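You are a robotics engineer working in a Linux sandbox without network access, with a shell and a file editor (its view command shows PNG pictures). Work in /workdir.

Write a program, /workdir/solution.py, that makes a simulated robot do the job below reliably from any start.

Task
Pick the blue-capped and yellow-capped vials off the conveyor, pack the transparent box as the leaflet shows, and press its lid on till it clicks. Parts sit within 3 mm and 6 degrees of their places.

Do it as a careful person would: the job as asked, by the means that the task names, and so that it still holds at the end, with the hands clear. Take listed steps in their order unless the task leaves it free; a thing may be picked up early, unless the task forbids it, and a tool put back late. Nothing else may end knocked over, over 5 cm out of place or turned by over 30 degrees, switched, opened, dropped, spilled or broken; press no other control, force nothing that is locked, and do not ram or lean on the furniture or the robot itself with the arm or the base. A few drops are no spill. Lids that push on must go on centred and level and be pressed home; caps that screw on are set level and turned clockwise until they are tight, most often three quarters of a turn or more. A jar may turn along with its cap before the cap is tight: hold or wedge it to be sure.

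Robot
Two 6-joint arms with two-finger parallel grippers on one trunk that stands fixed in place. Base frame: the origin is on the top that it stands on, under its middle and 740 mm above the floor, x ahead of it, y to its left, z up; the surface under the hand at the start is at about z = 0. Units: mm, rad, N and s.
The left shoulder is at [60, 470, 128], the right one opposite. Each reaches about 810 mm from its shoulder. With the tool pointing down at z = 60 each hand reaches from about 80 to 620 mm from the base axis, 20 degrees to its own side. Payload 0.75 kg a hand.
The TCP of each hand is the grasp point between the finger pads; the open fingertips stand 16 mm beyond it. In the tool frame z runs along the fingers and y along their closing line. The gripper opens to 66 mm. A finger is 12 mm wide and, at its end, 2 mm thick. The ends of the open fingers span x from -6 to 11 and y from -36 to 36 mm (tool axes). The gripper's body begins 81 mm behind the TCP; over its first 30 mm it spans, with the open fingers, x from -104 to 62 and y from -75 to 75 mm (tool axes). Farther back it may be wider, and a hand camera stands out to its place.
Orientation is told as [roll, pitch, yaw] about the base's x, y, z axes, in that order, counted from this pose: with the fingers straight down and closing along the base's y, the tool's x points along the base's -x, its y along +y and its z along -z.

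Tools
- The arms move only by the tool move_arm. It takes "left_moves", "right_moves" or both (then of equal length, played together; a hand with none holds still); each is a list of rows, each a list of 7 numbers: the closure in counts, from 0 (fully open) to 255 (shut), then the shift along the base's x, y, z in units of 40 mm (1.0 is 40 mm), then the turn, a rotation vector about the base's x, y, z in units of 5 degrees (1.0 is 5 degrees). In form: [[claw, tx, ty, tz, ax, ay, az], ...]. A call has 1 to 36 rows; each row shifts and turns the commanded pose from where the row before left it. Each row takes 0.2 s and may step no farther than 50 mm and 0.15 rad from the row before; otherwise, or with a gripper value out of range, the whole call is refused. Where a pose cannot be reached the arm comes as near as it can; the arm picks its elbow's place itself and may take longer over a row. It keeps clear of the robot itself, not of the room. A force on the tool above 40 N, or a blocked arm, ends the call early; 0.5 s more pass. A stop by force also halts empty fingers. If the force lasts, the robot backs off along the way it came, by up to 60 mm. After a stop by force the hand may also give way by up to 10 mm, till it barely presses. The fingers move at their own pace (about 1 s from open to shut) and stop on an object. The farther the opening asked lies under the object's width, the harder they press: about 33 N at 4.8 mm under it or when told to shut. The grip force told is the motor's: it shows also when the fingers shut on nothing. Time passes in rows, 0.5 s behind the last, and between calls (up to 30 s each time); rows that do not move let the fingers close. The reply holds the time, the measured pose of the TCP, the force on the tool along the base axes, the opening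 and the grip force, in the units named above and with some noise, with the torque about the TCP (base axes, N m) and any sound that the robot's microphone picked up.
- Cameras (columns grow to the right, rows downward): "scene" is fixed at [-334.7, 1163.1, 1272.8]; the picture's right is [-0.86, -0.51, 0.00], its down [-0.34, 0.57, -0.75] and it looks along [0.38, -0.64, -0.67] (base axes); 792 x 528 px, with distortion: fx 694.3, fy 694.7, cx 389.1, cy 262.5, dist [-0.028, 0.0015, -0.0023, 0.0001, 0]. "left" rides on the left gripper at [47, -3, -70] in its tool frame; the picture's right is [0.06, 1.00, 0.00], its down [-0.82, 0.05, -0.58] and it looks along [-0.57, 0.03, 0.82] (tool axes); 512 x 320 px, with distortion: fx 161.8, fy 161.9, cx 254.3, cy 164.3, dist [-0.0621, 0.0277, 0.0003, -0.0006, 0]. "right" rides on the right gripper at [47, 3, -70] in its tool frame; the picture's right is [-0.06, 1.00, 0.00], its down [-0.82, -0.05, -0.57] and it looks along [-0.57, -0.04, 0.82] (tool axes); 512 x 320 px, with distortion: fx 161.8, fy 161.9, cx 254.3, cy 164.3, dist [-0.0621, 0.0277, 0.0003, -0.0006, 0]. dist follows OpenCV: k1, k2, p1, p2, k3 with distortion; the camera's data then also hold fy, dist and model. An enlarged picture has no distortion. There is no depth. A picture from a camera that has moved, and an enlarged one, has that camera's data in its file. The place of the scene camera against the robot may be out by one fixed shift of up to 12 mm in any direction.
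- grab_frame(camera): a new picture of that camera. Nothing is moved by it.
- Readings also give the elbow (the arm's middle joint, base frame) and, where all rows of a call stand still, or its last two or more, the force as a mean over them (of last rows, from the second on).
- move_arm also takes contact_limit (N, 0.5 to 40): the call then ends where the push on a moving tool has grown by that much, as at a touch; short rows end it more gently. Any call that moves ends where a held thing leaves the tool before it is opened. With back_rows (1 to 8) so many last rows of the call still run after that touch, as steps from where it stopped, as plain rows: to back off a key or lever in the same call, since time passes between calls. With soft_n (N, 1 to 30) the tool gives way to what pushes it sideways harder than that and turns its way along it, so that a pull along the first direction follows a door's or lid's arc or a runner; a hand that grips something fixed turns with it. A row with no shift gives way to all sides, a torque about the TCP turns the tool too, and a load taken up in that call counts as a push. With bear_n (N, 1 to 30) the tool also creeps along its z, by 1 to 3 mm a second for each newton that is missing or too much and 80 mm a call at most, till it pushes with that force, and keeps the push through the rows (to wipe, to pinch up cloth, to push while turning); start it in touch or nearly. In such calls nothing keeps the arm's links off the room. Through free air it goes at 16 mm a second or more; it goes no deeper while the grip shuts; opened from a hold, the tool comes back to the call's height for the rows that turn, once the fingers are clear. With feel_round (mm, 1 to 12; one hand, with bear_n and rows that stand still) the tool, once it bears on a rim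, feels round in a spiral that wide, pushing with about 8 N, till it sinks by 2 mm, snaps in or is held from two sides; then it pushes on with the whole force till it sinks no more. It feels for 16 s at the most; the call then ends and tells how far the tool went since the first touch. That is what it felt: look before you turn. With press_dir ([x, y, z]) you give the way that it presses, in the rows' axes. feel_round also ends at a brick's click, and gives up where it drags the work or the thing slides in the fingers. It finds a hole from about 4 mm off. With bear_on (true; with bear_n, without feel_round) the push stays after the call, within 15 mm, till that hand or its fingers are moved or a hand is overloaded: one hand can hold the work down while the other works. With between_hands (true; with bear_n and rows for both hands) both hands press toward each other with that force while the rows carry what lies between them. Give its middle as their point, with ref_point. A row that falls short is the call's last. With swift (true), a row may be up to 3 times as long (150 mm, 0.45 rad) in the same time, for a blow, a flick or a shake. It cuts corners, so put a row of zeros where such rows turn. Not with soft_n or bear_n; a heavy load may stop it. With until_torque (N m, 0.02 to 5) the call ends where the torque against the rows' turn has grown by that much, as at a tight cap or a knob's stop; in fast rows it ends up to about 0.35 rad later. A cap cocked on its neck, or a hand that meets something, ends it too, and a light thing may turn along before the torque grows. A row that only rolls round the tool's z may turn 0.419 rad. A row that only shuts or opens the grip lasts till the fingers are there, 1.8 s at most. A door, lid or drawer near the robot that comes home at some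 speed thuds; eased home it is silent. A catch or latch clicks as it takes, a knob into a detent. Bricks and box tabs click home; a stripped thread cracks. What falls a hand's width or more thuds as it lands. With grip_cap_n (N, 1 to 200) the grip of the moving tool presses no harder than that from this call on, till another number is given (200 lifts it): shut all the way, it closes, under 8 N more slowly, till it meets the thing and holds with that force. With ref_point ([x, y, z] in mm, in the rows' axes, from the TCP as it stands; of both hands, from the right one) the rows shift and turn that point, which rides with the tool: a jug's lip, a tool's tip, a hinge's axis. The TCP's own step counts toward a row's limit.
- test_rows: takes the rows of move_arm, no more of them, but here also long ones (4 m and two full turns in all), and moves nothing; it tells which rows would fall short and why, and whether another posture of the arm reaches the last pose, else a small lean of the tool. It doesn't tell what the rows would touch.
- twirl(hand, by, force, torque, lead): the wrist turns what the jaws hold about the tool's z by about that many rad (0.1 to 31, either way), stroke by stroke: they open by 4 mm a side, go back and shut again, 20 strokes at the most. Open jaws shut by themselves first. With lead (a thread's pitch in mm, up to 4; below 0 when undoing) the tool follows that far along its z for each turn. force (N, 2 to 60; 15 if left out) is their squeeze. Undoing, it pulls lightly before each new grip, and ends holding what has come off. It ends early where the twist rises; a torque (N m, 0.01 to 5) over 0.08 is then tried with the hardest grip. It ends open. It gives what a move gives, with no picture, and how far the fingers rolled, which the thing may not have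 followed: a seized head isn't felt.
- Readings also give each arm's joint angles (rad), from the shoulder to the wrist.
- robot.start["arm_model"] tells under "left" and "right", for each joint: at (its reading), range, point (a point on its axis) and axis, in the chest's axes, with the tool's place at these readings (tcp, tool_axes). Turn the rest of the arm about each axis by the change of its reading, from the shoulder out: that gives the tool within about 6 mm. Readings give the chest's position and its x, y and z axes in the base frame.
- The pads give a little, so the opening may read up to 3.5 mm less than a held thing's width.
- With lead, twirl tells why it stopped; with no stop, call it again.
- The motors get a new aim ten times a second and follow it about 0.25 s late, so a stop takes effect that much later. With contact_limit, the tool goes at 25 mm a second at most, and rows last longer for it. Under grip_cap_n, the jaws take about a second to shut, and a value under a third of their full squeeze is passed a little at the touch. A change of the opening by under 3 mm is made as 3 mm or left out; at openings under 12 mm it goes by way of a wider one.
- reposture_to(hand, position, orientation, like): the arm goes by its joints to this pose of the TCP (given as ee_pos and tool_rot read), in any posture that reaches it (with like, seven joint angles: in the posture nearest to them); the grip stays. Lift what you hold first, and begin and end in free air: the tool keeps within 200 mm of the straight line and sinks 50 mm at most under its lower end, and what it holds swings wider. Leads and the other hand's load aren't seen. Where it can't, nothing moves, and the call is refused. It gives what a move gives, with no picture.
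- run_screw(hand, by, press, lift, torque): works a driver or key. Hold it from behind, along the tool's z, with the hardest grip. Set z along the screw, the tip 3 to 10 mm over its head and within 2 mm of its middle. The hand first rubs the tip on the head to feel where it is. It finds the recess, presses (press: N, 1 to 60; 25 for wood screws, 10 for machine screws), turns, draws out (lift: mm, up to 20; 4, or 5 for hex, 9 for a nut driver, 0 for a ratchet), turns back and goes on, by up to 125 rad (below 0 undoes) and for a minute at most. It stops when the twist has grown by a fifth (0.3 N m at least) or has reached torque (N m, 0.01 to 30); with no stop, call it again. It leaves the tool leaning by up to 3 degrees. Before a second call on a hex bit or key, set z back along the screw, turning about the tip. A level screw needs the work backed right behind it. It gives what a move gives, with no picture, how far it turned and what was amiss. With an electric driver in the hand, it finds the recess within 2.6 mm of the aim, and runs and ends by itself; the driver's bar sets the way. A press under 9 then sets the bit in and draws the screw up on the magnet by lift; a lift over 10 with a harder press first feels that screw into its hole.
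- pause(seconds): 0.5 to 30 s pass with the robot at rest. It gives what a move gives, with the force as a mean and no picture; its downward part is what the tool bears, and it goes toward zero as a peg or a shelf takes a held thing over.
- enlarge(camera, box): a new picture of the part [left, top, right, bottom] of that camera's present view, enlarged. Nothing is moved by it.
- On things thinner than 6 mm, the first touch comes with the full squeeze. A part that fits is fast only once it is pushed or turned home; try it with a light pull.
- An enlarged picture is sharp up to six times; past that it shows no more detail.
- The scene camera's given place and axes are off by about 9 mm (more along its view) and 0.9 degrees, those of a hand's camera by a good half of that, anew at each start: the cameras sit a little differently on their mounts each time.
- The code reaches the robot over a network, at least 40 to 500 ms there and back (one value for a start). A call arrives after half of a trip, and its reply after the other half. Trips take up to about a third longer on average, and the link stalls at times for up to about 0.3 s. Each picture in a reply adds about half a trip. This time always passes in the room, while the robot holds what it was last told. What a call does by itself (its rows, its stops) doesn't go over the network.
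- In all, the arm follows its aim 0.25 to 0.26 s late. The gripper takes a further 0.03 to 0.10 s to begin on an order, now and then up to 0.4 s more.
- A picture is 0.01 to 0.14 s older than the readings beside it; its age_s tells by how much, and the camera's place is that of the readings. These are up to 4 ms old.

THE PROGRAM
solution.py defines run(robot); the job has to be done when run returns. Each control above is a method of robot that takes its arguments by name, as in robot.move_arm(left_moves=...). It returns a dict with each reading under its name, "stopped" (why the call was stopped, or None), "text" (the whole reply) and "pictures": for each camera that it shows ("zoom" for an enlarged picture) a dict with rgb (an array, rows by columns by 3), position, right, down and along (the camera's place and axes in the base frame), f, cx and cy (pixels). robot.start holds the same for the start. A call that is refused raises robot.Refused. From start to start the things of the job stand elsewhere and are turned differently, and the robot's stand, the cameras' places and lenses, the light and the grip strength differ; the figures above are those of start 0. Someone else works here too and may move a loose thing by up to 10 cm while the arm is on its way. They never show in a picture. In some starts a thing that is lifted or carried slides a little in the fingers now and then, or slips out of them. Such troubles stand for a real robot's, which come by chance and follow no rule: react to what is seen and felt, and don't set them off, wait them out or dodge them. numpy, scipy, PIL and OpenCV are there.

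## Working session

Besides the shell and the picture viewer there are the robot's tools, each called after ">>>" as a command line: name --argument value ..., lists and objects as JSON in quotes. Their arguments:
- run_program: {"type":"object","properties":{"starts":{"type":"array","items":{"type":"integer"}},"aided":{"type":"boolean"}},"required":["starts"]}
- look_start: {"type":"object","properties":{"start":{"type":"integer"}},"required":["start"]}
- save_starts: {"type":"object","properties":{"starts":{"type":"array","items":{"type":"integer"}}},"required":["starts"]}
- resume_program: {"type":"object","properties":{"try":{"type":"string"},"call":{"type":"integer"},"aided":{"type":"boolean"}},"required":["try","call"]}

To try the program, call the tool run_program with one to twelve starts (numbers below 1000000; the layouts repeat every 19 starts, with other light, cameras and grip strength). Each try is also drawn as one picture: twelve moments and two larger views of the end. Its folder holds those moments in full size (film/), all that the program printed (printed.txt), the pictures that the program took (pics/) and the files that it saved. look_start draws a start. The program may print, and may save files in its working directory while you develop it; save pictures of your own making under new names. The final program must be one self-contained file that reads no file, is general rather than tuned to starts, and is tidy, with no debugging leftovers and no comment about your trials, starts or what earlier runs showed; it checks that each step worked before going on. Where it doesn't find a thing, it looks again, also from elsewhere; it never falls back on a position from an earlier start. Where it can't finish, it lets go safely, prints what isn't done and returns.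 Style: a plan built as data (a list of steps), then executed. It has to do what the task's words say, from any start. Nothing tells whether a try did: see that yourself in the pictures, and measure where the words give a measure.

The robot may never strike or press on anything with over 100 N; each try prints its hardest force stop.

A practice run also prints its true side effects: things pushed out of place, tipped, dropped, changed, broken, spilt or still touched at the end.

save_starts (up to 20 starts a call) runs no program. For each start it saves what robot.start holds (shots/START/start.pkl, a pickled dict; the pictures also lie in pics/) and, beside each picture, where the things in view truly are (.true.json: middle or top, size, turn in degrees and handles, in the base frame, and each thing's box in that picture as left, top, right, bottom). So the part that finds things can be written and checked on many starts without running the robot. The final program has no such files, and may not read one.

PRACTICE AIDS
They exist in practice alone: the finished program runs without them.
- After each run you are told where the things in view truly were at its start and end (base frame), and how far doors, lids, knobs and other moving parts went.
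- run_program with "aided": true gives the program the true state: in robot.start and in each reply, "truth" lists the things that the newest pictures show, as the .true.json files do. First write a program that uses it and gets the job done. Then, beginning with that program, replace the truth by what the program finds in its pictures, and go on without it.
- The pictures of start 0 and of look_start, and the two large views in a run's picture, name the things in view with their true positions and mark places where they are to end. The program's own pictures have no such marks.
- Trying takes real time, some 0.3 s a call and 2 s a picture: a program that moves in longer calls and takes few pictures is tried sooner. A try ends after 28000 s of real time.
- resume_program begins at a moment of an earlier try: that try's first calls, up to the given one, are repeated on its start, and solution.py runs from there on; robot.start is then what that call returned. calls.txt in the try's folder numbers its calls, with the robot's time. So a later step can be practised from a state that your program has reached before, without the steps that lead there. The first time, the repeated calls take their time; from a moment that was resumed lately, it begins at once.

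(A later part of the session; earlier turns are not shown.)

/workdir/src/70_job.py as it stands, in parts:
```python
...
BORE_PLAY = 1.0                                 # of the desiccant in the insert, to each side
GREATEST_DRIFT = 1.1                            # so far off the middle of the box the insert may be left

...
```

>>> run_program --starts '[712,713,714,715,716,717,718,719,720,721,722,724]'

```text
start 712: the program ran to its end; ended at 783 s after 487 calls; force stops 0; side effects: none; picture: runs/053_start712/film.png
truly, at the start (base frame, mm): vial insert middle [182.0, 309.0, 19.0], turned -15.0 degrees; blue-capped sample vial middle [421.0, 423.0, 74.0], turned -124.0 degrees; blue-capped sample vial middle [435.0, 374.0, 74.0], turned -103.0 degrees; yellow-capped solvent vial middle [426.0, 315.0, 74.0], turned -135.0 degrees; blue-capped sample vial middle [432.0, 252.0, 74.0], turned -117.0 degrees; blue-capped sample vial middle [424.0, 470.0, 74.0], turned 94.0 degrees; yellow-capped solvent vial middle [429.0, 133.0, 74.0], turned -91.0 degrees; blue-capped sample vial middle [426.0, 74.0, 74.0], turned -84.0 degrees; blue-capped sample vial middle [435.0, -96.0, 74.0], turned 16.0 degrees; yellow-capped solvent vial middle [422.0, 178.0, 74.0], turned 35.0 degrees; blue-capped sample vial middle [425.0, -166.0, 74.0], turned -90.0 degrees; blue-capped sample vial middle [427.0, -225.0, 74.0], turned -108.0 degrees; yellow-capped solvent vial middle [429.0, -304.0, 74.0], turned 47.0 degrees; desiccant canister middle [139.0, 92.0, 16.0], turned -102.0 degrees; transparent lid middle [166.0, -270.0, 16.0], turned -55.0 degrees; red-capped sample vial middle [434.0, 16.0, 74.0], turned -134.0 degrees
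truly, at the end (base frame, mm): vial insert middle [274.0, 76.0, 23.0], turned -90.0 degrees; blue-capped sample vial middle [232.0, 163.0, 31.0], turned 161.0 degrees; blue-capped sample vial middle [232.0, 121.0, 31.0], turned -103.0 degrees; yellow-capped solvent vial middle [273.0, 122.0, 31.0], turned -164.0 degrees; blue-capped sample vial middle [314.0, 162.0, 31.0], turned -177.0 degrees; blue-capped sample vial middle [314.0, 121.0, 31.0], turned 79.0 degrees; yellow-capped solvent vial middle [273.0, 162.0, 31.0], turned -135.0 degrees; blue-capped sample vial middle [314.0, 31.0, 31.0], turned -69.0 degrees; blue-capped sample vial middle [232.0, 30.0, 31.0], turned -29.0 degrees; yellow-capped solvent vial middle [273.0, 31.0, 31.0], turned 20.0 degrees; blue-capped sample vial middle [314.0, -9.0, 31.0], turned -59.0 degrees; blue-capped sample vial middle [232.0, -11.0, 31.0], turned -137.0 degrees; yellow-capped solvent vial middle [274.0, -9.0, 31.0], turned 107.0 degrees; desiccant canister middle [274.0, 75.0, 38.0], turned -86.0 degrees; transparent lid middle [274.0, 76.0, 72.0], turned -90.0 degrees
real 756 s, cpu 84 s, calls 487, pictures 149

start 713: the program ran to its end; ended at 879 s after 456 calls; force stops 0; side effects: none; picture: runs/053_start713/film.png
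truly, at the start (base frame, mm): vial insert middle [130.0, 285.0, 19.0], turned 149.0 degrees; blue-capped sample vial middle [322.0, 323.0, 74.0], turned 51.0 degrees; blue-capped sample vial middle [336.0, 374.0, 74.0], turned -55.0 degrees; yellow-capped solvent vial middle [325.0, 215.0, 74.0], turned -135.0 degrees; blue-capped sample vial middle [332.0, 152.0, 74.0], turned -117.0 degrees; blue-capped sample vial middle [335.0, 95.0, 74.0], turned -50.0 degrees; yellow-capped solvent vial middle [329.0, 33.0, 74.0], turned -91.0 degrees; blue-capped sample vial middle [328.0, -15.0, 74.0], turned -98.0 degrees; blue-capped sample vial middle [334.0, -146.0, 74.0], turned -117.0 degrees; yellow-capped solvent vial middle [334.0, -207.0, 74.0], turned -138.0 degrees; blue-capped sample vial middle [324.0, -254.0, 74.0], turned 2.0 degrees; blue-capped sample vial middle [330.0, -456.0, 74.0], turned -53.0 degrees; yellow-capped solvent vial middle [328.0, -387.0, 74.0], turned -125.0 degrees; desiccant canister middle [264.0, -179.0, 16.0], turned -143.0 degrees; transparent lid middle [92.0, -272.0, 16.0], turned -166.0 degrees; red-capped sample vial middle [334.0, -84.0, 74.0], turned -134.0 degrees
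truly, at the end (base frame, mm): vial insert middle [174.0, -25.0, 23.0], turned 90.0 degrees; blue-capped sample vial middle [214.0, 61.0, 31.0], turned -10.0 degrees; blue-capped sample vial middle [214.0, 21.0, 31.0], turned -55.0 degrees; yellow-capped solvent vial middle [174.0, 61.0, 31.0], turned 180.0 degrees; blue-capped sample vial middle [132.0, 20.0, 31.0], turned -72.0 degrees; blue-capped sample vial middle [133.0, 61.0, 31.0], turned -80.0 degrees; yellow-capped solvent vial middle [173.0, 21.0, 31.0], turned -106.0 degrees; blue-capped sample vial middle [132.0, -112.0, 31.0], turned -139.0 degrees; blue-capped sample vial middle [214.0, -111.0, 31.0], turned -163.0 degrees; yellow-capped solvent vial middle [173.0, -71.0, 31.0], turned -109.0 degrees; blue-capped sample vial middle [132.0, -71.0, 31.0], turned -43.0 degrees; blue-capped sample vial middle [214.0, -71.0, 31.0], turned -53.0 degrees; yellow-capped solvent vial middle [174.0, -112.0, 31.0], turned -51.0 degrees; desiccant canister middle [174.0, -25.0, 38.0], turned -79.0 degrees; transparent lid middle [174.0, -24.0, 72.0], turned -90.0 degrees; red-capped sample vial middle [334.0, -84.0, 74.0], turned -134.0 degrees
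put the desiccant into the middle of the insert: the desiccant is no longer where it was
real 813 s, cpu 81 s, calls 456, pictures 140

start 714: the program ran to its end; ended at 830 s after 488 calls; force stops 0; side effects: none; picture: runs/053_start714/film.png
truly, at the start (base frame, mm): vial insert middle [195.0, 297.0, 19.0], turned 10.0 degrees; blue-capped sample vial middle [436.0, 406.0, 74.0], turned -88.0 degrees; blue-capped sample vial middle [439.0, 324.0, 74.0], turned 95.0 degrees; yellow-capped solvent vial middle [426.0, 265.0, 74.0], turned -135.0 degrees; blue-capped sample vial middle [435.0, 222.0, 74.0], turned 2.0 degrees; blue-capped sample vial middle [435.0, 145.0, 74.0], turned -50.0 degrees; yellow-capped solvent vial middle [429.0, 83.0, 74.0], turned -91.0 degrees; blue-capped sample vial middle [425.0, 14.0, 74.0], turned -88.0 degrees; blue-capped sample vial middle [434.0, -96.0, 74.0], turned -117.0 degrees; yellow-capped solvent vial middle [434.0, -157.0, 74.0], turned -138.0 degrees; blue-capped sample vial middle [432.0, -222.0, 74.0], turned -90.0 degrees; blue-capped sample vial middle [431.0, -395.0, 74.0], turned -3.0 degrees; yellow-capped solvent vial middle [428.0, -337.0, 74.0], turned -125.0 degrees; desiccant canister middle [379.0, 32.0, 16.0], turned -115.0 degrees; transparent lid middle [143.0, -256.0, 16.0], turned -48.0 degrees; red-capped sample vial middle [434.0, -34.0, 74.0], turned -134.0 degrees
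truly, at the end (base frame, mm): vial insert middle [276.0, 24.0, 23.0], turned -90.0 degrees; blue-capped sample vial middle [316.0, 70.0, 31.0], turned -92.0 degrees; blue-capped sample vial middle [234.0, 111.0, 31.0], turned 110.0 degrees; yellow-capped solvent vial middle [275.0, 70.0, 31.0], turned -165.0 degrees; blue-capped sample vial middle [234.0, 69.0, 31.0], turned 18.0 degrees; blue-capped sample vial middle [316.0, 111.0, 31.0], turned -80.0 degrees; yellow-capped solvent vial middle [276.0, 110.0, 31.0], turned -136.0 degrees; blue-capped sample vial middle [317.0, -20.0, 31.0], turned -118.0 degrees; blue-capped sample vial middle [317.0, -62.0, 31.0], turned -87.0 degrees; yellow-capped solvent vial middle [275.0, -62.0, 31.0], turned -93.0 degrees; blue-capped sample vial middle [234.0, -62.0, 31.0], turned -30.0 degrees; blue-capped sample vial middle [234.0, -21.0, 31.0], turned -3.0 degrees; yellow-capped solvent vial middle [275.0, -21.0, 31.0], turned -80.0 degrees; desiccant canister middle [276.0, 24.0, 38.0], turned -177.0 degrees; transparent lid middle [275.0, 25.0, 72.0], turned -90.0 degrees
real 793 s, cpu 77 s, calls 488, pictures 151

start 715: the program ran to its end; ended at 888 s after 470 calls; force stops 0; side effects: none; picture: runs/053_start715/film.png
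truly, at the start (base frame, mm): vial insert middle [274.0, 366.0, 19.0], turned -179.0 degrees; blue-capped sample vial middle [440.0, 397.0, 74.0], turned 173.0 degrees; blue-capped sample vial middle [428.0, 511.0, 74.0], turned -13.0 degrees; yellow-capped solvent vial middle [426.0, 315.0, 74.0], turned -135.0 degrees; blue-capped sample vial middle [425.0, 266.0, 74.0], turned 143.0 degrees; blue-capped sample vial middle [424.0, 205.0, 74.0], turned -52.0 degrees; yellow-capped solvent vial middle [429.0, 133.0, 74.0], turned -91.0 degrees; blue-capped sample vial middle [430.0, 90.0, 74.0], turned -82.0 degrees; blue-capped sample vial middle [434.0, -46.0, 74.0], turned -117.0 degrees; yellow-capped solvent vial middle [439.0, -363.0, 74.0], turned -120.0 degrees; blue-capped sample vial middle [429.0, -152.0, 74.0], turned -92.0 degrees; blue-capped sample vial middle [427.0, -225.0, 74.0], turned -108.0 degrees; yellow-capped solvent vial middle [428.0, -287.0, 74.0], turned -125.0 degrees; desiccant canister middle [522.0, -36.0, 16.0], turned 13.0 degrees; transparent lid middle [206.0, -254.0, 16.0], turned -166.0 degrees; large transparent box middle [275.0, 75.0, 31.0], turned -90.0 degrees
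truly, at the end (base frame, mm): vial insert middle [273.0, 75.0, 23.0], turned 90.0 degrees; blue-capped sample vial middle [313.0, 161.0, 31.0], turned -171.0 degrees; blue-capped sample vial middle [231.0, 160.0, 31.0], turned -102.0 degrees; yellow-capped solvent vial middle [273.0, 120.0, 31.0], turned -165.0 degrees; blue-capped sample vial middle [314.0, 121.0, 31.0], turned 172.0 degrees; blue-capped sample vial middle [231.0, 120.0, 31.0], turned -37.0 degrees; yellow-capped solvent vial middle [273.0, 161.0, 31.0], turned -135.0 degrees; blue-capped sample vial middle [314.0, 30.0, 31.0], turned -66.0 degrees; blue-capped sample vial middle [314.0, -12.0, 31.0], turned -175.0 degrees; yellow-capped solvent vial middle [273.0, 30.0, 31.0], turned -75.0 degrees; blue-capped sample vial middle [233.0, -12.0, 31.0], turned -48.0 degrees; blue-capped sample vial middle [232.0, 29.0, 31.0], turned -137.0 degrees; yellow-capped solvent vial middle [273.0, -12.0, 31.0], turned -65.0 degrees; desiccant canister middle [273.0, 74.0, 38.0], turned 59.0 degrees; transparent lid middle [274.0, 76.0, 72.0], turned -90.0 degrees
real 785 s, cpu 71 s, calls 470, pictures 142

start 716: the program ran to its end; ended at 1014 s after 513 calls; force stops 0; side effects: none; picture: runs/053_start716/film.png
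truly, at the start (base frame, mm): vial insert middle [249.0, 356.0, 19.0], turned 177.0 degrees; blue-capped sample vial middle [429.0, 487.0, 74.0], turned -86.0 degrees; blue-capped sample vial middle [426.0, 376.0, 74.0], turned -102.0 degrees; yellow-capped solvent vial middle [426.0, 315.0, 74.0], turned -135.0 degrees; blue-capped sample vial middle [432.0, 252.0, 74.0], turned -117.0 degrees; blue-capped sample vial middle [424.0, 175.0, 74.0], turned 12.0 degrees; yellow-capped solvent vial middle [429.0, 133.0, 74.0], turned -91.0 degrees; blue-capped sample vial middle [434.0, -46.0, 74.0], turned -117.0 degrees; yellow-capped solvent vial middle [434.0, -107.0, 74.0], turned -138.0 degrees; blue-capped sample vial middle [425.0, -166.0, 74.0], turned -90.0 degrees; blue-capped sample vial middle [427.0, -225.0, 74.0], turned -108.0 degrees; yellow-capped solvent vial middle [428.0, -287.0, 74.0], turned -125.0 degrees; desiccant canister middle [512.0, 13.0, 16.0], turned 154.0 degrees; transparent lid middle [120.0, -290.0, 16.0], turned -152.0 degrees; red-capped sample vial middle [434.0, 16.0, 74.0], turned -134.0 degrees; large transparent box middle [275.0, 75.0, 31.0], turned -90.0 degrees
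truly, at the end (base frame, mm): vial insert middle [276.0, 75.0, 23.0], turned 90.0 degrees; blue-capped sample vial middle [235.0, 120.0, 31.0], turned -83.0 degrees; blue-capped sample vial middle [316.0, 121.0, 31.0], turned -86.0 degrees; yellow-capped solvent vial middle [275.0, 121.0, 31.0], turned -165.0 degrees; blue-capped sample vial middle [317.0, 162.0, 31.0], turned -176.0 degrees; blue-capped sample vial middle [234.0, 162.0, 31.0], turned -33.0 degrees; yellow-capped solvent vial middle [276.0, 162.0, 31.0], turned -136.0 degrees; blue-capped sample vial middle [316.0, 31.0, 31.0], turned -69.0 degrees; blue-capped sample vial middle [316.0, -10.0, 31.0], turned -177.0 degrees; yellow-capped solvent vial middle [275.0, 30.0, 31.0], turned -109.0 degrees; blue-capped sample vial middle [234.0, 30.0, 31.0], turned -120.0 degrees; blue-capped sample vial middle [235.0, -11.0, 31.0], turned -137.0 degrees; yellow-capped solvent vial middle [276.0, -10.0, 31.0], turned -65.0 degrees; desiccant canister middle [275.0, 75.0, 38.0], turned 153.0 degrees; transparent lid middle [275.0, 75.0, 72.0], turned 90.0 degrees
real 912 s, cpu 80 s, calls 513, pictures 155

start 717: the program ran to its end; ended at 897 s after 488 calls; force stops 0; side effects: none; picture: runs/053_start717/film.png
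truly, at the start (base frame, mm): vial insert middle [41.0, 278.0, 19.0], turned -17.0 degrees; blue-capped sample vial middle [387.0, 398.0, 74.0], turned -91.0 degrees; blue-capped sample vial middle [387.0, 455.0, 74.0], turned -136.0 degrees; yellow-capped solvent vial middle [389.0, 280.0, 74.0], turned -79.0 degrees; blue-capped sample vial middle [382.0, 202.0, 74.0], turned -117.0 degrees; blue-capped sample vial middle [385.0, 145.0, 74.0], turned -50.0 degrees; yellow-capped solvent vial middle [372.0, 100.0, 74.0], turned -86.0 degrees; blue-capped sample vial middle [376.0, 43.0, 74.0], turned -85.0 degrees; blue-capped sample vial middle [384.0, -96.0, 74.0], turned -117.0 degrees; yellow-capped solvent vial middle [384.0, -157.0, 74.0], turned -138.0 degrees; blue-capped sample vial middle [380.0, -224.0, 74.0], turned -85.0 degrees; blue-capped sample vial middle [377.0, -275.0, 74.0], turned -108.0 degrees; yellow-capped solvent vial middle [372.0, -389.0, 74.0], turned -17.0 degrees; desiccant canister middle [425.0, -215.0, 16.0], turned 78.0 degrees; transparent lid middle [147.0, -254.0, 16.0], turned -93.0 degrees; red-capped sample vial middle [384.0, -34.0, 74.0], turned -134.0 degrees
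truly, at the end (base frame, mm): vial insert middle [223.0, 26.0, 23.0], turned 90.0 degrees; blue-capped sample vial middle [182.0, 72.0, 31.0], turned -78.0 degrees; blue-capped sample vial middle [263.0, 112.0, 31.0], turned -139.0 degrees; yellow-capped solvent vial middle [223.0, 71.0, 31.0], turned -110.0 degrees; blue-capped sample vial middle [264.0, 71.0, 31.0], turned -102.0 degrees; blue-capped sample vial middle [181.0, 113.0, 31.0], turned -97.0 degrees; yellow-capped solvent vial middle [222.0, 113.0, 31.0], turned -101.0 degrees; blue-capped sample vial middle [181.0, -18.0, 31.0], turned -177.0 degrees; blue-capped sample vial middle [265.0, -60.0, 31.0], turned -76.0 degrees; yellow-capped solvent vial middle [224.0, -20.0, 31.0], turned -108.0 degrees; blue-capped sample vial middle [181.0, -60.0, 31.0], turned -25.0 degrees; blue-capped sample vial middle [264.0, -19.0, 31.0], turned -108.0 degrees; yellow-capped solvent vial middle [222.0, -61.0, 31.0], turned 56.0 degrees; desiccant canister middle [223.0, 26.0, 38.0], turned -27.0 degrees; transparent lid middle [224.0, 26.0, 72.0], turned -90.0 degrees
press the lid on till it clicks: the right arm was stopped in row 5 (right hand): the held thing left the tool
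real 828 s, cpu 79 s, calls 488, pictures 150

start 718: the program ran to its end; ended at 802 s after 487 calls; force stops 0; side effects: none; picture: runs/053_start718/film.png
truly, at the start (base frame, mm): vial insert middle [221.0, 542.0, 19.0], turned 80.0 degrees; blue-capped sample vial middle [426.0, 536.0, 74.0], turned 99.0 degrees; blue-capped sample vial middle [429.0, 411.0, 74.0], turned -95.0 degrees; yellow-capped solvent vial middle [425.0, 366.0, 74.0], turned -135.0 degrees; blue-capped sample vial middle [432.0, 302.0, 74.0], turned -117.0 degrees; blue-capped sample vial middle [439.0, 235.0, 74.0], turned -153.0 degrees; yellow-capped solvent vial middle [429.0, 183.0, 74.0], turned -91.0 degrees; blue-capped sample vial middle [425.0, 118.0, 74.0], turned -86.0 degrees; blue-capped sample vial middle [428.0, 22.0, 74.0], turned 83.0 degrees; yellow-capped solvent vial middle [434.0, -57.0, 74.0], turned -138.0 degrees; blue-capped sample vial middle [437.0, -114.0, 74.0], turned -89.0 degrees; blue-capped sample vial middle [427.0, -175.0, 74.0], turned -108.0 degrees; yellow-capped solvent vial middle [438.0, -290.0, 74.0], turned 137.0 degrees; desiccant canister middle [93.0, 148.0, 16.0], turned 2.0 degrees; transparent lid middle [136.0, -196.0, 16.0], turned -131.0 degrees; large transparent box middle [275.0, 125.0, 31.0], turned -90.0 degrees
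truly, at the end (base frame, mm): vial insert middle [274.0, 124.0, 23.0], turned -90.0 degrees; blue-capped sample vial middle [232.0, 211.0, 31.0], turned 84.0 degrees; blue-capped sample vial middle [314.0, 211.0, 31.0], turned -169.0 degrees; yellow-capped solvent vial middle [273.0, 211.0, 31.0], turned 150.0 degrees; blue-capped sample vial middle [314.0, 80.0, 31.0], turned -116.0 degrees; blue-capped sample vial middle [232.0, 80.0, 31.0], turned -124.0 degrees; yellow-capped solvent vial middle [273.0, 170.0, 31.0], turned -105.0 degrees; blue-capped sample vial middle [315.0, 170.0, 31.0], turned -55.0 degrees; blue-capped sample vial middle [232.0, 170.0, 31.0], turned 41.0 degrees; yellow-capped solvent vial middle [273.0, 80.0, 31.0], turned -122.0 degrees; blue-capped sample vial middle [315.0, 38.0, 31.0], turned -58.0 degrees; blue-capped sample vial middle [233.0, 38.0, 31.0], turned -62.0 degrees; yellow-capped solvent vial middle [275.0, 38.0, 31.0], turned -162.0 degrees; desiccant canister middle [275.0, 124.0, 38.0], turned 33.0 degrees; transparent lid middle [274.0, 124.0, 72.0], turned -90.0 degrees; large transparent box middle [274.0, 124.0, 31.0], turned -90.0 degrees
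real 771 s, cpu 81 s, calls 487, pictures 154

start 719: the program ran to its end; ended at 908 s after 495 calls; force stops 0; side effects: none; picture: runs/053_start719/film.png
truly, at the start (base frame, mm): vial insert middle [292.0, 389.0, 19.0], turned 84.0 degrees; blue-capped sample vial middle [438.0, 463.0, 74.0], turned -98.0 degrees; blue-capped sample vial middle [426.0, 376.0, 74.0], turned -102.0 degrees; yellow-capped solvent vial middle [426.0, 315.0, 74.0], turned -135.0 degrees; blue-capped sample vial middle [424.0, 269.0, 74.0], turned -137.0 degrees; blue-capped sample vial middle [435.0, 195.0, 74.0], turned -50.0 degrees; yellow-capped solvent vial middle [429.0, 133.0, 74.0], turned -91.0 degrees; blue-capped sample vial middle [426.0, 74.0, 74.0], turned -84.0 degrees; blue-capped sample vial middle [434.0, -46.0, 74.0], turned -117.0 degrees; yellow-capped solvent vial middle [434.0, -107.0, 74.0], turned -138.0 degrees; blue-capped sample vial middle [430.0, -347.0, 74.0], turned 45.0 degrees; blue-capped sample vial middle [440.0, -235.0, 74.0], turned -176.0 degrees; yellow-capped solvent vial middle [428.0, -287.0, 74.0], turned -125.0 degrees; desiccant canister middle [271.0, -94.0, 16.0], turned -74.0 degrees; transparent lid middle [171.0, -246.0, 16.0], turned 149.0 degrees; red-capped sample vial middle [434.0, 16.0, 74.0], turned -134.0 degrees
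truly, at the end (base frame, mm): vial insert middle [274.0, 76.0, 23.0], turned 90.0 degrees; blue-capped sample vial middle [233.0, 122.0, 31.0], turned -113.0 degrees; blue-capped sample vial middle [314.0, 122.0, 31.0], turned -112.0 degrees; yellow-capped solvent vial middle [273.0, 122.0, 31.0], turned -166.0 degrees; blue-capped sample vial middle [315.0, 162.0, 31.0], turned 178.0 degrees; blue-capped sample vial middle [315.0, 32.0, 31.0], turned -50.0 degrees; yellow-capped solvent vial middle [275.0, 162.0, 31.0], turned -136.0 degrees; blue-capped sample vial middle [232.0, 163.0, 31.0], turned -144.0 degrees; blue-capped sample vial middle [314.0, -10.0, 31.0], turned -177.0 degrees; yellow-capped solvent vial middle [274.0, 31.0, 31.0], turned -124.0 degrees; blue-capped sample vial middle [232.0, -10.0, 31.0], turned 134.0 degrees; blue-capped sample vial middle [232.0, 31.0, 31.0], turned 168.0 degrees; yellow-capped solvent vial middle [274.0, -10.0, 31.0], turned -65.0 degrees; desiccant canister middle [274.0, 77.0, 38.0], turned -59.0 degrees; transparent lid middle [274.0, 76.0, 72.0], turned 90.0 degrees
real 852 s, cpu 76 s, calls 495, pictures 146

start 720: the program ran to its end; ended at 935 s after 501 calls; force stops 0; side effects: none; picture: runs/053_start720/film.png
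truly, at the start (base frame, mm): vial insert middle [243.0, 459.0, 19.0], turned -124.0 degrees; blue-capped sample vial middle [438.0, 492.0, 74.0], turned -82.0 degrees; blue-capped sample vial middle [420.0, 418.0, 74.0], turned 28.0 degrees; yellow-capped solvent vial middle [426.0, 365.0, 74.0], turned -135.0 degrees; blue-capped sample vial middle [432.0, 302.0, 74.0], turned -117.0 degrees; blue-capped sample vial middle [438.0, 257.0, 74.0], turned 77.0 degrees; yellow-capped solvent vial middle [429.0, 183.0, 74.0], turned -91.0 degrees; blue-capped sample vial middle [432.0, 113.0, 74.0], turned -92.0 degrees; blue-capped sample vial middle [421.0, 1.0, 74.0], turned 124.0 degrees; yellow-capped solvent vial middle [434.0, -57.0, 74.0], turned -138.0 degrees; blue-capped sample vial middle [436.0, -129.0, 74.0], turned -91.0 degrees; blue-capped sample vial middle [427.0, -175.0, 74.0], turned -108.0 degrees; yellow-capped solvent vial middle [420.0, -242.0, 74.0], turned 54.0 degrees; transparent lid middle [156.0, -262.0, 16.0], turned -69.0 degrees; red-capped sample vial middle [434.0, 66.0, 74.0], turned -134.0 degrees; large transparent box middle [275.0, 125.0, 31.0], turned -90.0 degrees
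truly, at the end (base frame, mm): vial insert middle [275.0, 127.0, 23.0], turned -90.0 degrees; blue-capped sample vial middle [315.0, 171.0, 31.0], turned -96.0 degrees; blue-capped sample vial middle [233.0, 171.0, 31.0], turned 28.0 degrees; yellow-capped solvent vial middle [274.0, 172.0, 31.0], turned 179.0 degrees; blue-capped sample vial middle [315.0, 82.0, 31.0], turned -117.0 degrees; blue-capped sample vial middle [233.0, 213.0, 31.0], turned 18.0 degrees; yellow-capped solvent vial middle [274.0, 213.0, 31.0], turned -136.0 degrees; blue-capped sample vial middle [316.0, 213.0, 31.0], turned -31.0 degrees; blue-capped sample vial middle [233.0, 81.0, 31.0], turned -177.0 degrees; yellow-capped solvent vial middle [274.0, 82.0, 31.0], turned -108.0 degrees; blue-capped sample vial middle [316.0, 40.0, 31.0], turned -61.0 degrees; blue-capped sample vial middle [235.0, 40.0, 31.0], turned -62.0 degrees; yellow-capped solvent vial middle [275.0, 40.0, 31.0], turned 113.0 degrees; desiccant canister middle [274.0, 126.0, 38.0], turned -134.0 degrees; transparent lid middle [275.0, 126.0, 72.0], turned -90.0 degrees; large transparent box middle [275.0, 126.0, 31.0], turned -90.0 degrees
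real 817 s, cpu 77 s, calls 501, pictures 153

start 721: the program ran to its end; ended at 729 s after 454 calls; force stops 0; side effects: none; picture: runs/053_start721/film.png
truly, at the start (base frame, mm): vial insert middle [127.0, 235.0, 19.0], turned -65.0 degrees; blue-capped sample vial middle [435.0, 325.0, 74.0], turned -102.0 degrees; blue-capped sample vial middle [436.0, 265.0, 74.0], turned -87.0 degrees; yellow-capped solvent vial middle [421.0, 383.0, 74.0], turned -111.0 degrees; blue-capped sample vial middle [432.0, 152.0, 74.0], turned -117.0 degrees; blue-capped sample vial middle [421.0, 82.0, 74.0], turned 57.0 degrees; yellow-capped solvent vial middle [429.0, 33.0, 74.0], turned -91.0 degrees; blue-capped sample vial middle [426.0, -26.0, 74.0], turned -84.0 degrees; blue-capped sample vial middle [434.0, -146.0, 74.0], turned -117.0 degrees; yellow-capped solvent vial middle [434.0, -207.0, 74.0], turned -138.0 degrees; blue-capped sample vial middle [428.0, -278.0, 74.0], turned -89.0 degrees; blue-capped sample vial middle [427.0, -325.0, 74.0], turned -108.0 degrees; yellow-capped solvent vial middle [428.0, -387.0, 74.0], turned -125.0 degrees; desiccant canister middle [297.0, -186.0, 16.0], turned 4.0 degrees; transparent lid middle [267.0, -340.0, 16.0], turned 151.0 degrees; red-capped sample vial middle [434.0, -84.0, 74.0], turned -134.0 degrees
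truly, at the end (base frame, mm): vial insert middle [274.0, -24.0, 23.0], turned -90.0 degrees; blue-capped sample vial middle [315.0, 63.0, 31.0], turned -78.0 degrees; blue-capped sample vial middle [233.0, 21.0, 31.0], turned -72.0 degrees; yellow-capped solvent vial middle [274.0, 22.0, 31.0], turned -161.0 degrees; blue-capped sample vial middle [234.0, 63.0, 31.0], turned -162.0 degrees; blue-capped sample vial middle [316.0, 21.0, 31.0], turned 71.0 degrees; yellow-capped solvent vial middle [276.0, 63.0, 31.0], turned -77.0 degrees; blue-capped sample vial middle [314.0, -68.0, 31.0], turned -115.0 degrees; blue-capped sample vial middle [232.0, -110.0, 31.0], turned -75.0 degrees; yellow-capped solvent vial middle [273.0, -111.0, 31.0], turned -94.0 degrees; blue-capped sample vial middle [232.0, -69.0, 31.0], turned -106.0 degrees; blue-capped sample vial middle [314.0, -111.0, 31.0], turned -49.0 degrees; yellow-capped solvent vial middle [275.0, -68.0, 31.0], turned -83.0 degrees; desiccant canister middle [273.0, -24.0, 38.0], turned 18.0 degrees; transparent lid middle [274.0, -25.0, 72.0], turned -90.0 degrees
real 729 s, cpu 70 s, calls 454, pictures 138

start 722: the program ran to its end; ended at 907 s after 462 calls; force stops 0; side effects: none; picture: runs/053_start722/film.png
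truly, at the start (base frame, mm): vial insert middle [243.0, 385.0, 19.0], turned 99.0 degrees; blue-capped sample vial middle [428.0, 365.0, 74.0], turned -101.0 degrees; yellow-capped solvent vial middle [426.0, 315.0, 74.0], turned -135.0 degrees; blue-capped sample vial middle [432.0, 252.0, 74.0], turned -117.0 degrees; blue-capped sample vial middle [435.0, 195.0, 74.0], turned -50.0 degrees; yellow-capped solvent vial middle [429.0, 133.0, 74.0], turned -91.0 degrees; blue-capped sample vial middle [426.0, 74.0, 74.0], turned -84.0 degrees; blue-capped sample vial middle [434.0, -46.0, 74.0], turned -117.0 degrees; yellow-capped solvent vial middle [434.0, -107.0, 74.0], turned -138.0 degrees; blue-capped sample vial middle [437.0, -333.0, 74.0], turned 63.0 degrees; blue-capped sample vial middle [427.0, -225.0, 74.0], turned -108.0 degrees; yellow-capped solvent vial middle [428.0, -287.0, 74.0], turned -125.0 degrees; desiccant canister middle [125.0, -103.0, 16.0], turned 106.0 degrees; transparent lid middle [229.0, -258.0, 16.0], turned -143.0 degrees; red-capped sample vial middle [434.0, 16.0, 74.0], turned -134.0 degrees; large transparent box middle [275.0, 75.0, 31.0], turned -90.0 degrees
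truly, at the end (base frame, mm): vial insert middle [273.0, 75.0, 23.0], turned 90.0 degrees; blue-capped sample vial middle [313.0, 29.0, 31.0], turned -131.0 degrees; blue-capped sample vial middle [314.0, 162.0, 31.0], turned -86.0 degrees; yellow-capped solvent vial middle [273.0, 120.0, 31.0], turned -166.0 degrees; blue-capped sample vial middle [314.0, 120.0, 31.0], turned -118.0 degrees; blue-capped sample vial middle [232.0, 121.0, 31.0], turned -36.0 degrees; yellow-capped solvent vial middle [274.0, 161.0, 31.0], turned -122.0 degrees; blue-capped sample vial middle [232.0, 162.0, 31.0], turned -144.0 degrees; blue-capped sample vial middle [313.0, -10.0, 31.0], turned -133.0 degrees; yellow-capped solvent vial middle [273.0, 30.0, 31.0], turned -124.0 degrees; blue-capped sample vial middle [232.0, 31.0, 31.0], turned 48.0 degrees; blue-capped sample vial middle [232.0, -11.0, 31.0], turned -48.0 degrees; yellow-capped solvent vial middle [273.0, -11.0, 31.0], turned -51.0 degrees; desiccant canister middle [274.0, 76.0, 38.0], turned 136.0 degrees; transparent lid middle [275.0, 74.0, 72.0], turned -90.0 degrees
real 787 s, cpu 71 s, calls 462, pictures 140

start 724: the program ran to its end; ended at 767 s after 445 calls; force stops 0; side effects: none; picture: runs/053_start724/film.png
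truly, at the start (base frame, mm): vial insert middle [168.0, 186.0, 19.0], turned 114.0 degrees; blue-capped sample vial middle [421.0, 290.0, 74.0], turned 39.0 degrees; blue-capped sample vial middle [426.0, 176.0, 74.0], turned -102.0 degrees; yellow-capped solvent vial middle [425.0, 115.0, 74.0], turned -135.0 degrees; blue-capped sample vial middle [435.0, 65.0, 74.0], turned -12.0 degrees; blue-capped sample vial middle [435.0, -5.0, 74.0], turned -50.0 degrees; yellow-capped solvent vial middle [432.0, -84.0, 74.0], turned 125.0 degrees; blue-capped sample vial middle [435.0, -135.0, 74.0], turned -86.0 degrees; blue-capped sample vial middle [434.0, -246.0, 74.0], turned -117.0 degrees; yellow-capped solvent vial middle [434.0, -307.0, 74.0], turned -138.0 degrees; blue-capped sample vial middle [430.0, -375.0, 74.0], turned -101.0 degrees; blue-capped sample vial middle [420.0, -474.0, 74.0], turned 30.0 degrees; yellow-capped solvent vial middle [424.0, -517.0, 74.0], turned 10.0 degrees; desiccant canister middle [485.0, -415.0, 16.0], turned -62.0 degrees; transparent lid middle [254.0, -430.0, 16.0], turned -28.0 degrees; red-capped sample vial middle [434.0, -184.0, 74.0], turned -134.0 degrees
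truly, at the end (base frame, mm): vial insert middle [274.0, -125.0, 23.0], turned 90.0 degrees; blue-capped sample vial middle [314.0, -39.0, 31.0], turned -5.0 degrees; blue-capped sample vial middle [232.0, -38.0, 31.0], turned -146.0 degrees; yellow-capped solvent vial middle [274.0, -39.0, 31.0], turned 180.0 degrees; blue-capped sample vial middle [233.0, -79.0, 31.0], turned -72.0 degrees; blue-capped sample vial middle [315.0, -80.0, 31.0], turned -81.0 degrees; yellow-capped solvent vial middle [274.0, -81.0, 31.0], turned 140.0 degrees; blue-capped sample vial middle [232.0, -211.0, 31.0], turned -132.0 degrees; blue-capped sample vial middle [232.0, -171.0, 31.0], turned -132.0 degrees; yellow-capped solvent vial middle [273.0, -212.0, 31.0], turned -94.0 degrees; blue-capped sample vial middle [314.0, -212.0, 31.0], turned -26.0 degrees; blue-capped sample vial middle [314.0, -171.0, 31.0], turned 59.0 degrees; yellow-capped solvent vial middle [273.0, -170.0, 31.0], turned 54.0 degrees; desiccant canister middle [273.0, -125.0, 38.0], turned -2.0 degrees; transparent lid middle [274.0, -125.0, 72.0], turned 90.0 degrees; red-capped sample vial middle [434.0, -184.0, 74.0], turned -134.0 degrees
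real 760 s, cpu 75 s, calls 445, pictures 142
```

```bash
cd /workdir; for r in runs/053_*; do echo "== $r"; awk '/STEP 17/{p=1} /STEP 18/{p=0} p' $r/log.txt | grep -E "DRIFT|TROUBLE|slid" | sed 's/np.float64//g'; done; awk '/STEP 18/{p=1} p' runs/053_start717/log.txt | cut -c1-190
```

```text
== runs/053_start712
[429]   slid right [ 2.04 -2.36  0.  ]
[443]   slid left [ 1.06 -2.22  0.  ]
[446]   DRIFT 419 left [-1.33  1.3 ] 0.09 handle [-1.36  1.66] [((1.0), 108), ((0.81), 213), ((0.98), 50)]
[446]   DRIFT 433 left [-0.75  1.39] 0.02 handle [-0.6   1.33] [((1.0), 96), ((0.77), 192), ((1.0), 49)]
[446]   DRIFT 446 left [ 0.24 -0.53] -0.05 handle [ 0.22 -1.18] [((1.0), 108), ((0.89), 117), ((1.0), 49)]
== runs/053_start713
[428]   DRIFT 428 right [-0.51 -0.79] 0.32 handle [-0.78 -0.96] [((1.0), 101), ((0.88), 269), ((1.0), 51)]
== runs/053_start714
[438]   slid right [-1.98  1.84 -0.  ]
[452]   slid right [ 1.79 -2.18  0.  ]
[456]   DRIFT 427 left [ 0.85 -1.14] -0.06 handle [ 1.35 -1.05] [((0.98), 129), ((0.83), 88), ((1.0), 47)]
[456]   DRIFT 442 left [-0.97  0.58] 0.05 handle [-0.95  1.66] [((1.0), 84), ((0.9), 123), ((1.0), 49)]
[456]   DRIFT 456 left [ 0.87 -0.52] -0.08 handle [ 1.29 -0.46] [((1.0), 88), ((0.84), 112), ((1.0), 49)]
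== runs/053_start715
[431]   DRIFT 431 left [-0.53 -0.58] 0.18 handle [-0.84 -0.96] [((1.0), 103), ((0.91), 246), ((1.0), 49)]
== runs/053_start716
[454]   slid right [ 2.86 -1.43  0.  ]
[468]   slid left [-2.27 -0.1   0.  ]
[471]   DRIFT 445 left [-1.18  0.77] 0.04 handle [-2.02  0.86] [((0.99), 137), ((0.88), 232), ((1.0), 53)]
[471]   DRIFT 458 left [ 1.49 -0.4 ] -0.18 handle [1.32 0.34] [((1.0), 120), ((0.64), 115), ((1.0), 55)]
[471]   DRIFT 471 left [ 0.87 -0.12] -0.08 handle [ 0.27 -0.54] [((0.99), 131), ((0.76), 133), ((1.0), 55)]
== runs/053_start717
[442]   DRIFT 442 left [-0.63  0.16] -0.01 handle [-0.43  0.08] [((1.0), 86), ((0.88), 270), ((1.0), 51)]
== runs/053_start718
[440]   slid left [ 3.09 -2.04 -0.  ]
[443]   DRIFT 429 left [-1.44  1.19] -0.06 handle [-2.31  1.38] [((0.98), 126), ((0.82), 181), ((1.0), 53)]
[443]   DRIFT 443 left [0.1  0.17] -0.15 handle [ 0.28 -0.38] [((1.0), 121), ((0.85), 175), ((1.0), 53)]
== runs/053_start719
[432]   slid right [ 1.74 -1.26  0.  ]
[447]   slid left [ 1.05 -1.4   0.  ]
[460]   slid right [-2.07  2.28  0.  ]
[464]   DRIFT 421 left [-0.74  0.97] 0.11 handle [-1.16  0.44] [((1.0), 100), ((0.86), 246), ((1.0), 49)]
[464]   DRIFT 436 left [-0.79  1.1 ] 0.06 handle [-0.47  0.57] [((1.0), 91), ((0.9), 250), ((1.0), 49)]
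[464]   DRIFT 450 left [ 1.34 -1.31] 0.07 handle [ 1.33 -1.6 ] [((1.0), 102), ((0.85), 145), ((1.0), 49)]
[464]   DRIFT 464 left [-0.17  0.51] 0.01 handle [-0.37  1.49] [((1.0), 91), ((0.91), 260), ((1.0), 49)]
== runs/053_start720
[442]   slid left [0.93 2.46 0.  ]
[453]   slid left [-1.58 -2.55 -0.  ]
[464]   slid left [-1.15 -1.43  0.  ]
[467]   DRIFT 430 left [-0.23 -1.32] 0.21 handle [-0.75 -1.48] [((0.98), 115), ((0.91), 224), ((1.0), 53)]
[467]   DRIFT 445 left [0.75 1.24] 0.15 handle [1.08 1.67] [((1.0), 114), ((0.93), 191), ((1.0), 53)]
[467]   DRIFT 456 left [0.79 1.05] 0.14 handle [0.56 0.62] [((0.99), 117), ((0.95), 192), ((1.0), 53)]
[467]   DRIFT 467 left [0.12 0.36] 0.11 handle [-0.22 -0.25] [((1.0), 113), ((0.94), 231), ((1.0), 53)]
== runs/053_start721
[421]   DRIFT 421 right [0.75 0.45] -0.45 handle [-0.23 -0.13] [((0.92), 132), ((0.91), 206), ((0.96), 47)]
== runs/053_start722
[425]   slid right [ 2.42 -1.32  0.  ]
[429]   DRIFT 414 left [-0.99  0.62] -0.00 handle [-1.58  0.76] [((1.0), 108), ((0.79), 222), ((1.0), 51)]
[429]   DRIFT 429 left [-0.79  0.51] -0.03 handle [-0.55  1.04] [((1.0), 86), ((0.83), 225), ((1.0), 51)]
== runs/053_start724
[415]   DRIFT 415 right [-0.9  -0.31] -0.35 handle [-1.27 -0.83] [((1.0), 142), ((0.92), 209), ((1.0), 53)]
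[442] STEP 18 press the lid on till it clicks
[445] found lid [ 151.49 -254.68    0.  ] 87
[445] grasp right lid [ 151.49 -254.68    0.  ] -> [230.72  23.26  56.  ] cost 0.5 lean 15 z 31.9
[451]   measured [ 0.49 -0.74  0.63 -0.29 -0.35 -0.27]
[452]   astride miss [1.15 0.1  0.08] lean 15
[455]   drawn to [ 151.98 -235.43    0.63] 87 [-1.8 -7.5 -1.3]
[456]    ## ['stopped in row 5 (right hand): the held thing left the tool; the commanded pose is now the measured one']
[456]   ! pick the right arm was stopped in row 5 (right hand): the held thing left the tool
[456] TROUBLE the right arm was stopped in row 5 (right hand): the held thing left the tool
[458] STEP 18 press the lid on till it clicks
[460] found lid [ 153.13 -236.      0.  ] 87
[460] grasp right lid [ 153.13 -236.      0.  ] -> [230.72  23.26  56.  ] cost 3.9 lean 25 z 32.5
[466]   measured [-0.5  -0.67  0.66 -0.3  -0.2  -0.26]
[467]   astride miss [ 0.49  0.96 -0.59] lean 25
[469]   drawn to [ 152.63 -236.68    0.66] 87 [1.9 1.9 7.4]
[471]   load at pinch x,y -1.41 0.16 height 23.5 swing -24.7 roll 0.2 share 0.98 n 48 w 13.2
[471]   picked width 13.2 held [ 8.4   0.09 21.34]
[474]   load at pinch x,y -1.22 0.22 height 23.4 swing -24.7 roll 0.2 share 0.96 n 47 w 13.2
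[474]   holder kept
[475]     nudge miss [ 0.16  0.63  4.16 -0.   -0.24  0.03] z 78.3 F [0.9 2.5 4.4]
[476]   load at pinch x,y -1.23 0.30 height 23.4 swing -24.7 roll 0.2 share 0.98 n 49 w 13.2
[476]   holder kept
[477]     nudge miss [-0.8  -0.51 -0.52  0.26 -0.14  0.09] z 68.6 F [0.3 1.6 1.1]
[478]     nudge miss [ 0.94  0.07 -0.45  0.06 -0.16 -0.24] z 67.2 F [ -5.5 -10.9  -2.9]
[479]     nudge miss [ 0.37 -1.35 -0.98 -0.29  0.34 -0.21] z 65.1 F [-1.7 -3.4 -0.2]
[480]     nudge miss [ 0.89 -0.53  0.04 -0.02 -0.11  0.22] z 58.2 F [0.9 2.1 8.3]
[481]   load at pinch x,y -1.36 0.31 height 23.5 swing -24.9 roll 0.2 share 0.96 n 47 w 13.2
[481]   sinks True off [ 0.88 -0.56  1.   -0.08 -0.15  0.22]
[482]   load at pinch x,y -1.40 0.29 height 23.5 swing -24.9 roll 0.2 share 0.98 n 48 w 13.2
[482]   sinks True off [ 0.89 -0.52  1.   -0.1  -0.13  0.23]
[483]   bear 12 [0.7, -0.6, 0.5] [0.4, -1.6, 14.4]
[484]   bear 19 [0.4, 0.2, 0.0] [-1.7, -11.1, 21.4]
[484]    ## ['heard: snap']
[485]   bear 2 [-0.7, 0.6, -0.2] [-1.2, -8.6, 9.7]
[487] STEP 19 take the hands clear
```

```bash
cd /workdir && sed -i 's/^GREATEST_DRIFT = 1.1 /GREATEST_DRIFT = 1.2 /' src/70_job.py && cat src/*.py > solution.py && python3 -c "import solution; print(len(solution.PLAN), solution.GREATEST_DRIFT)" && awk 'length>120' solution.py; cp solution.py old/final_candidate_3.py; diff old/final_candidate_2.py solution.py; md5sum solution.py; tail -5 solution.py
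```

```text
20 1.2
1403c1403
< GREATEST_DRIFT = 1.1                            # so far off the middle of the box the insert may be left
---
> GREATEST_DRIFT = 1.2                            # so far off the middle of the box the insert may be left
1581c1581
<             if not (BOX.trusts(box) and thing.kind.trusts(found)):
---
>             if not (BOX.trusts(box) and found.share > 0.5 and found.count >= thing.kind.least):
c5205d88743770b61f9410cb5ce2fa12  solution.py
    for index, step in enumerate(PLAN):
        if not attempt(job, step):
            attempt(job, PLAN[-1], troubled=True)
            print('Not done:', '; '.join(step.title for step in PLAN[index:-1] or [step]))
            return
```

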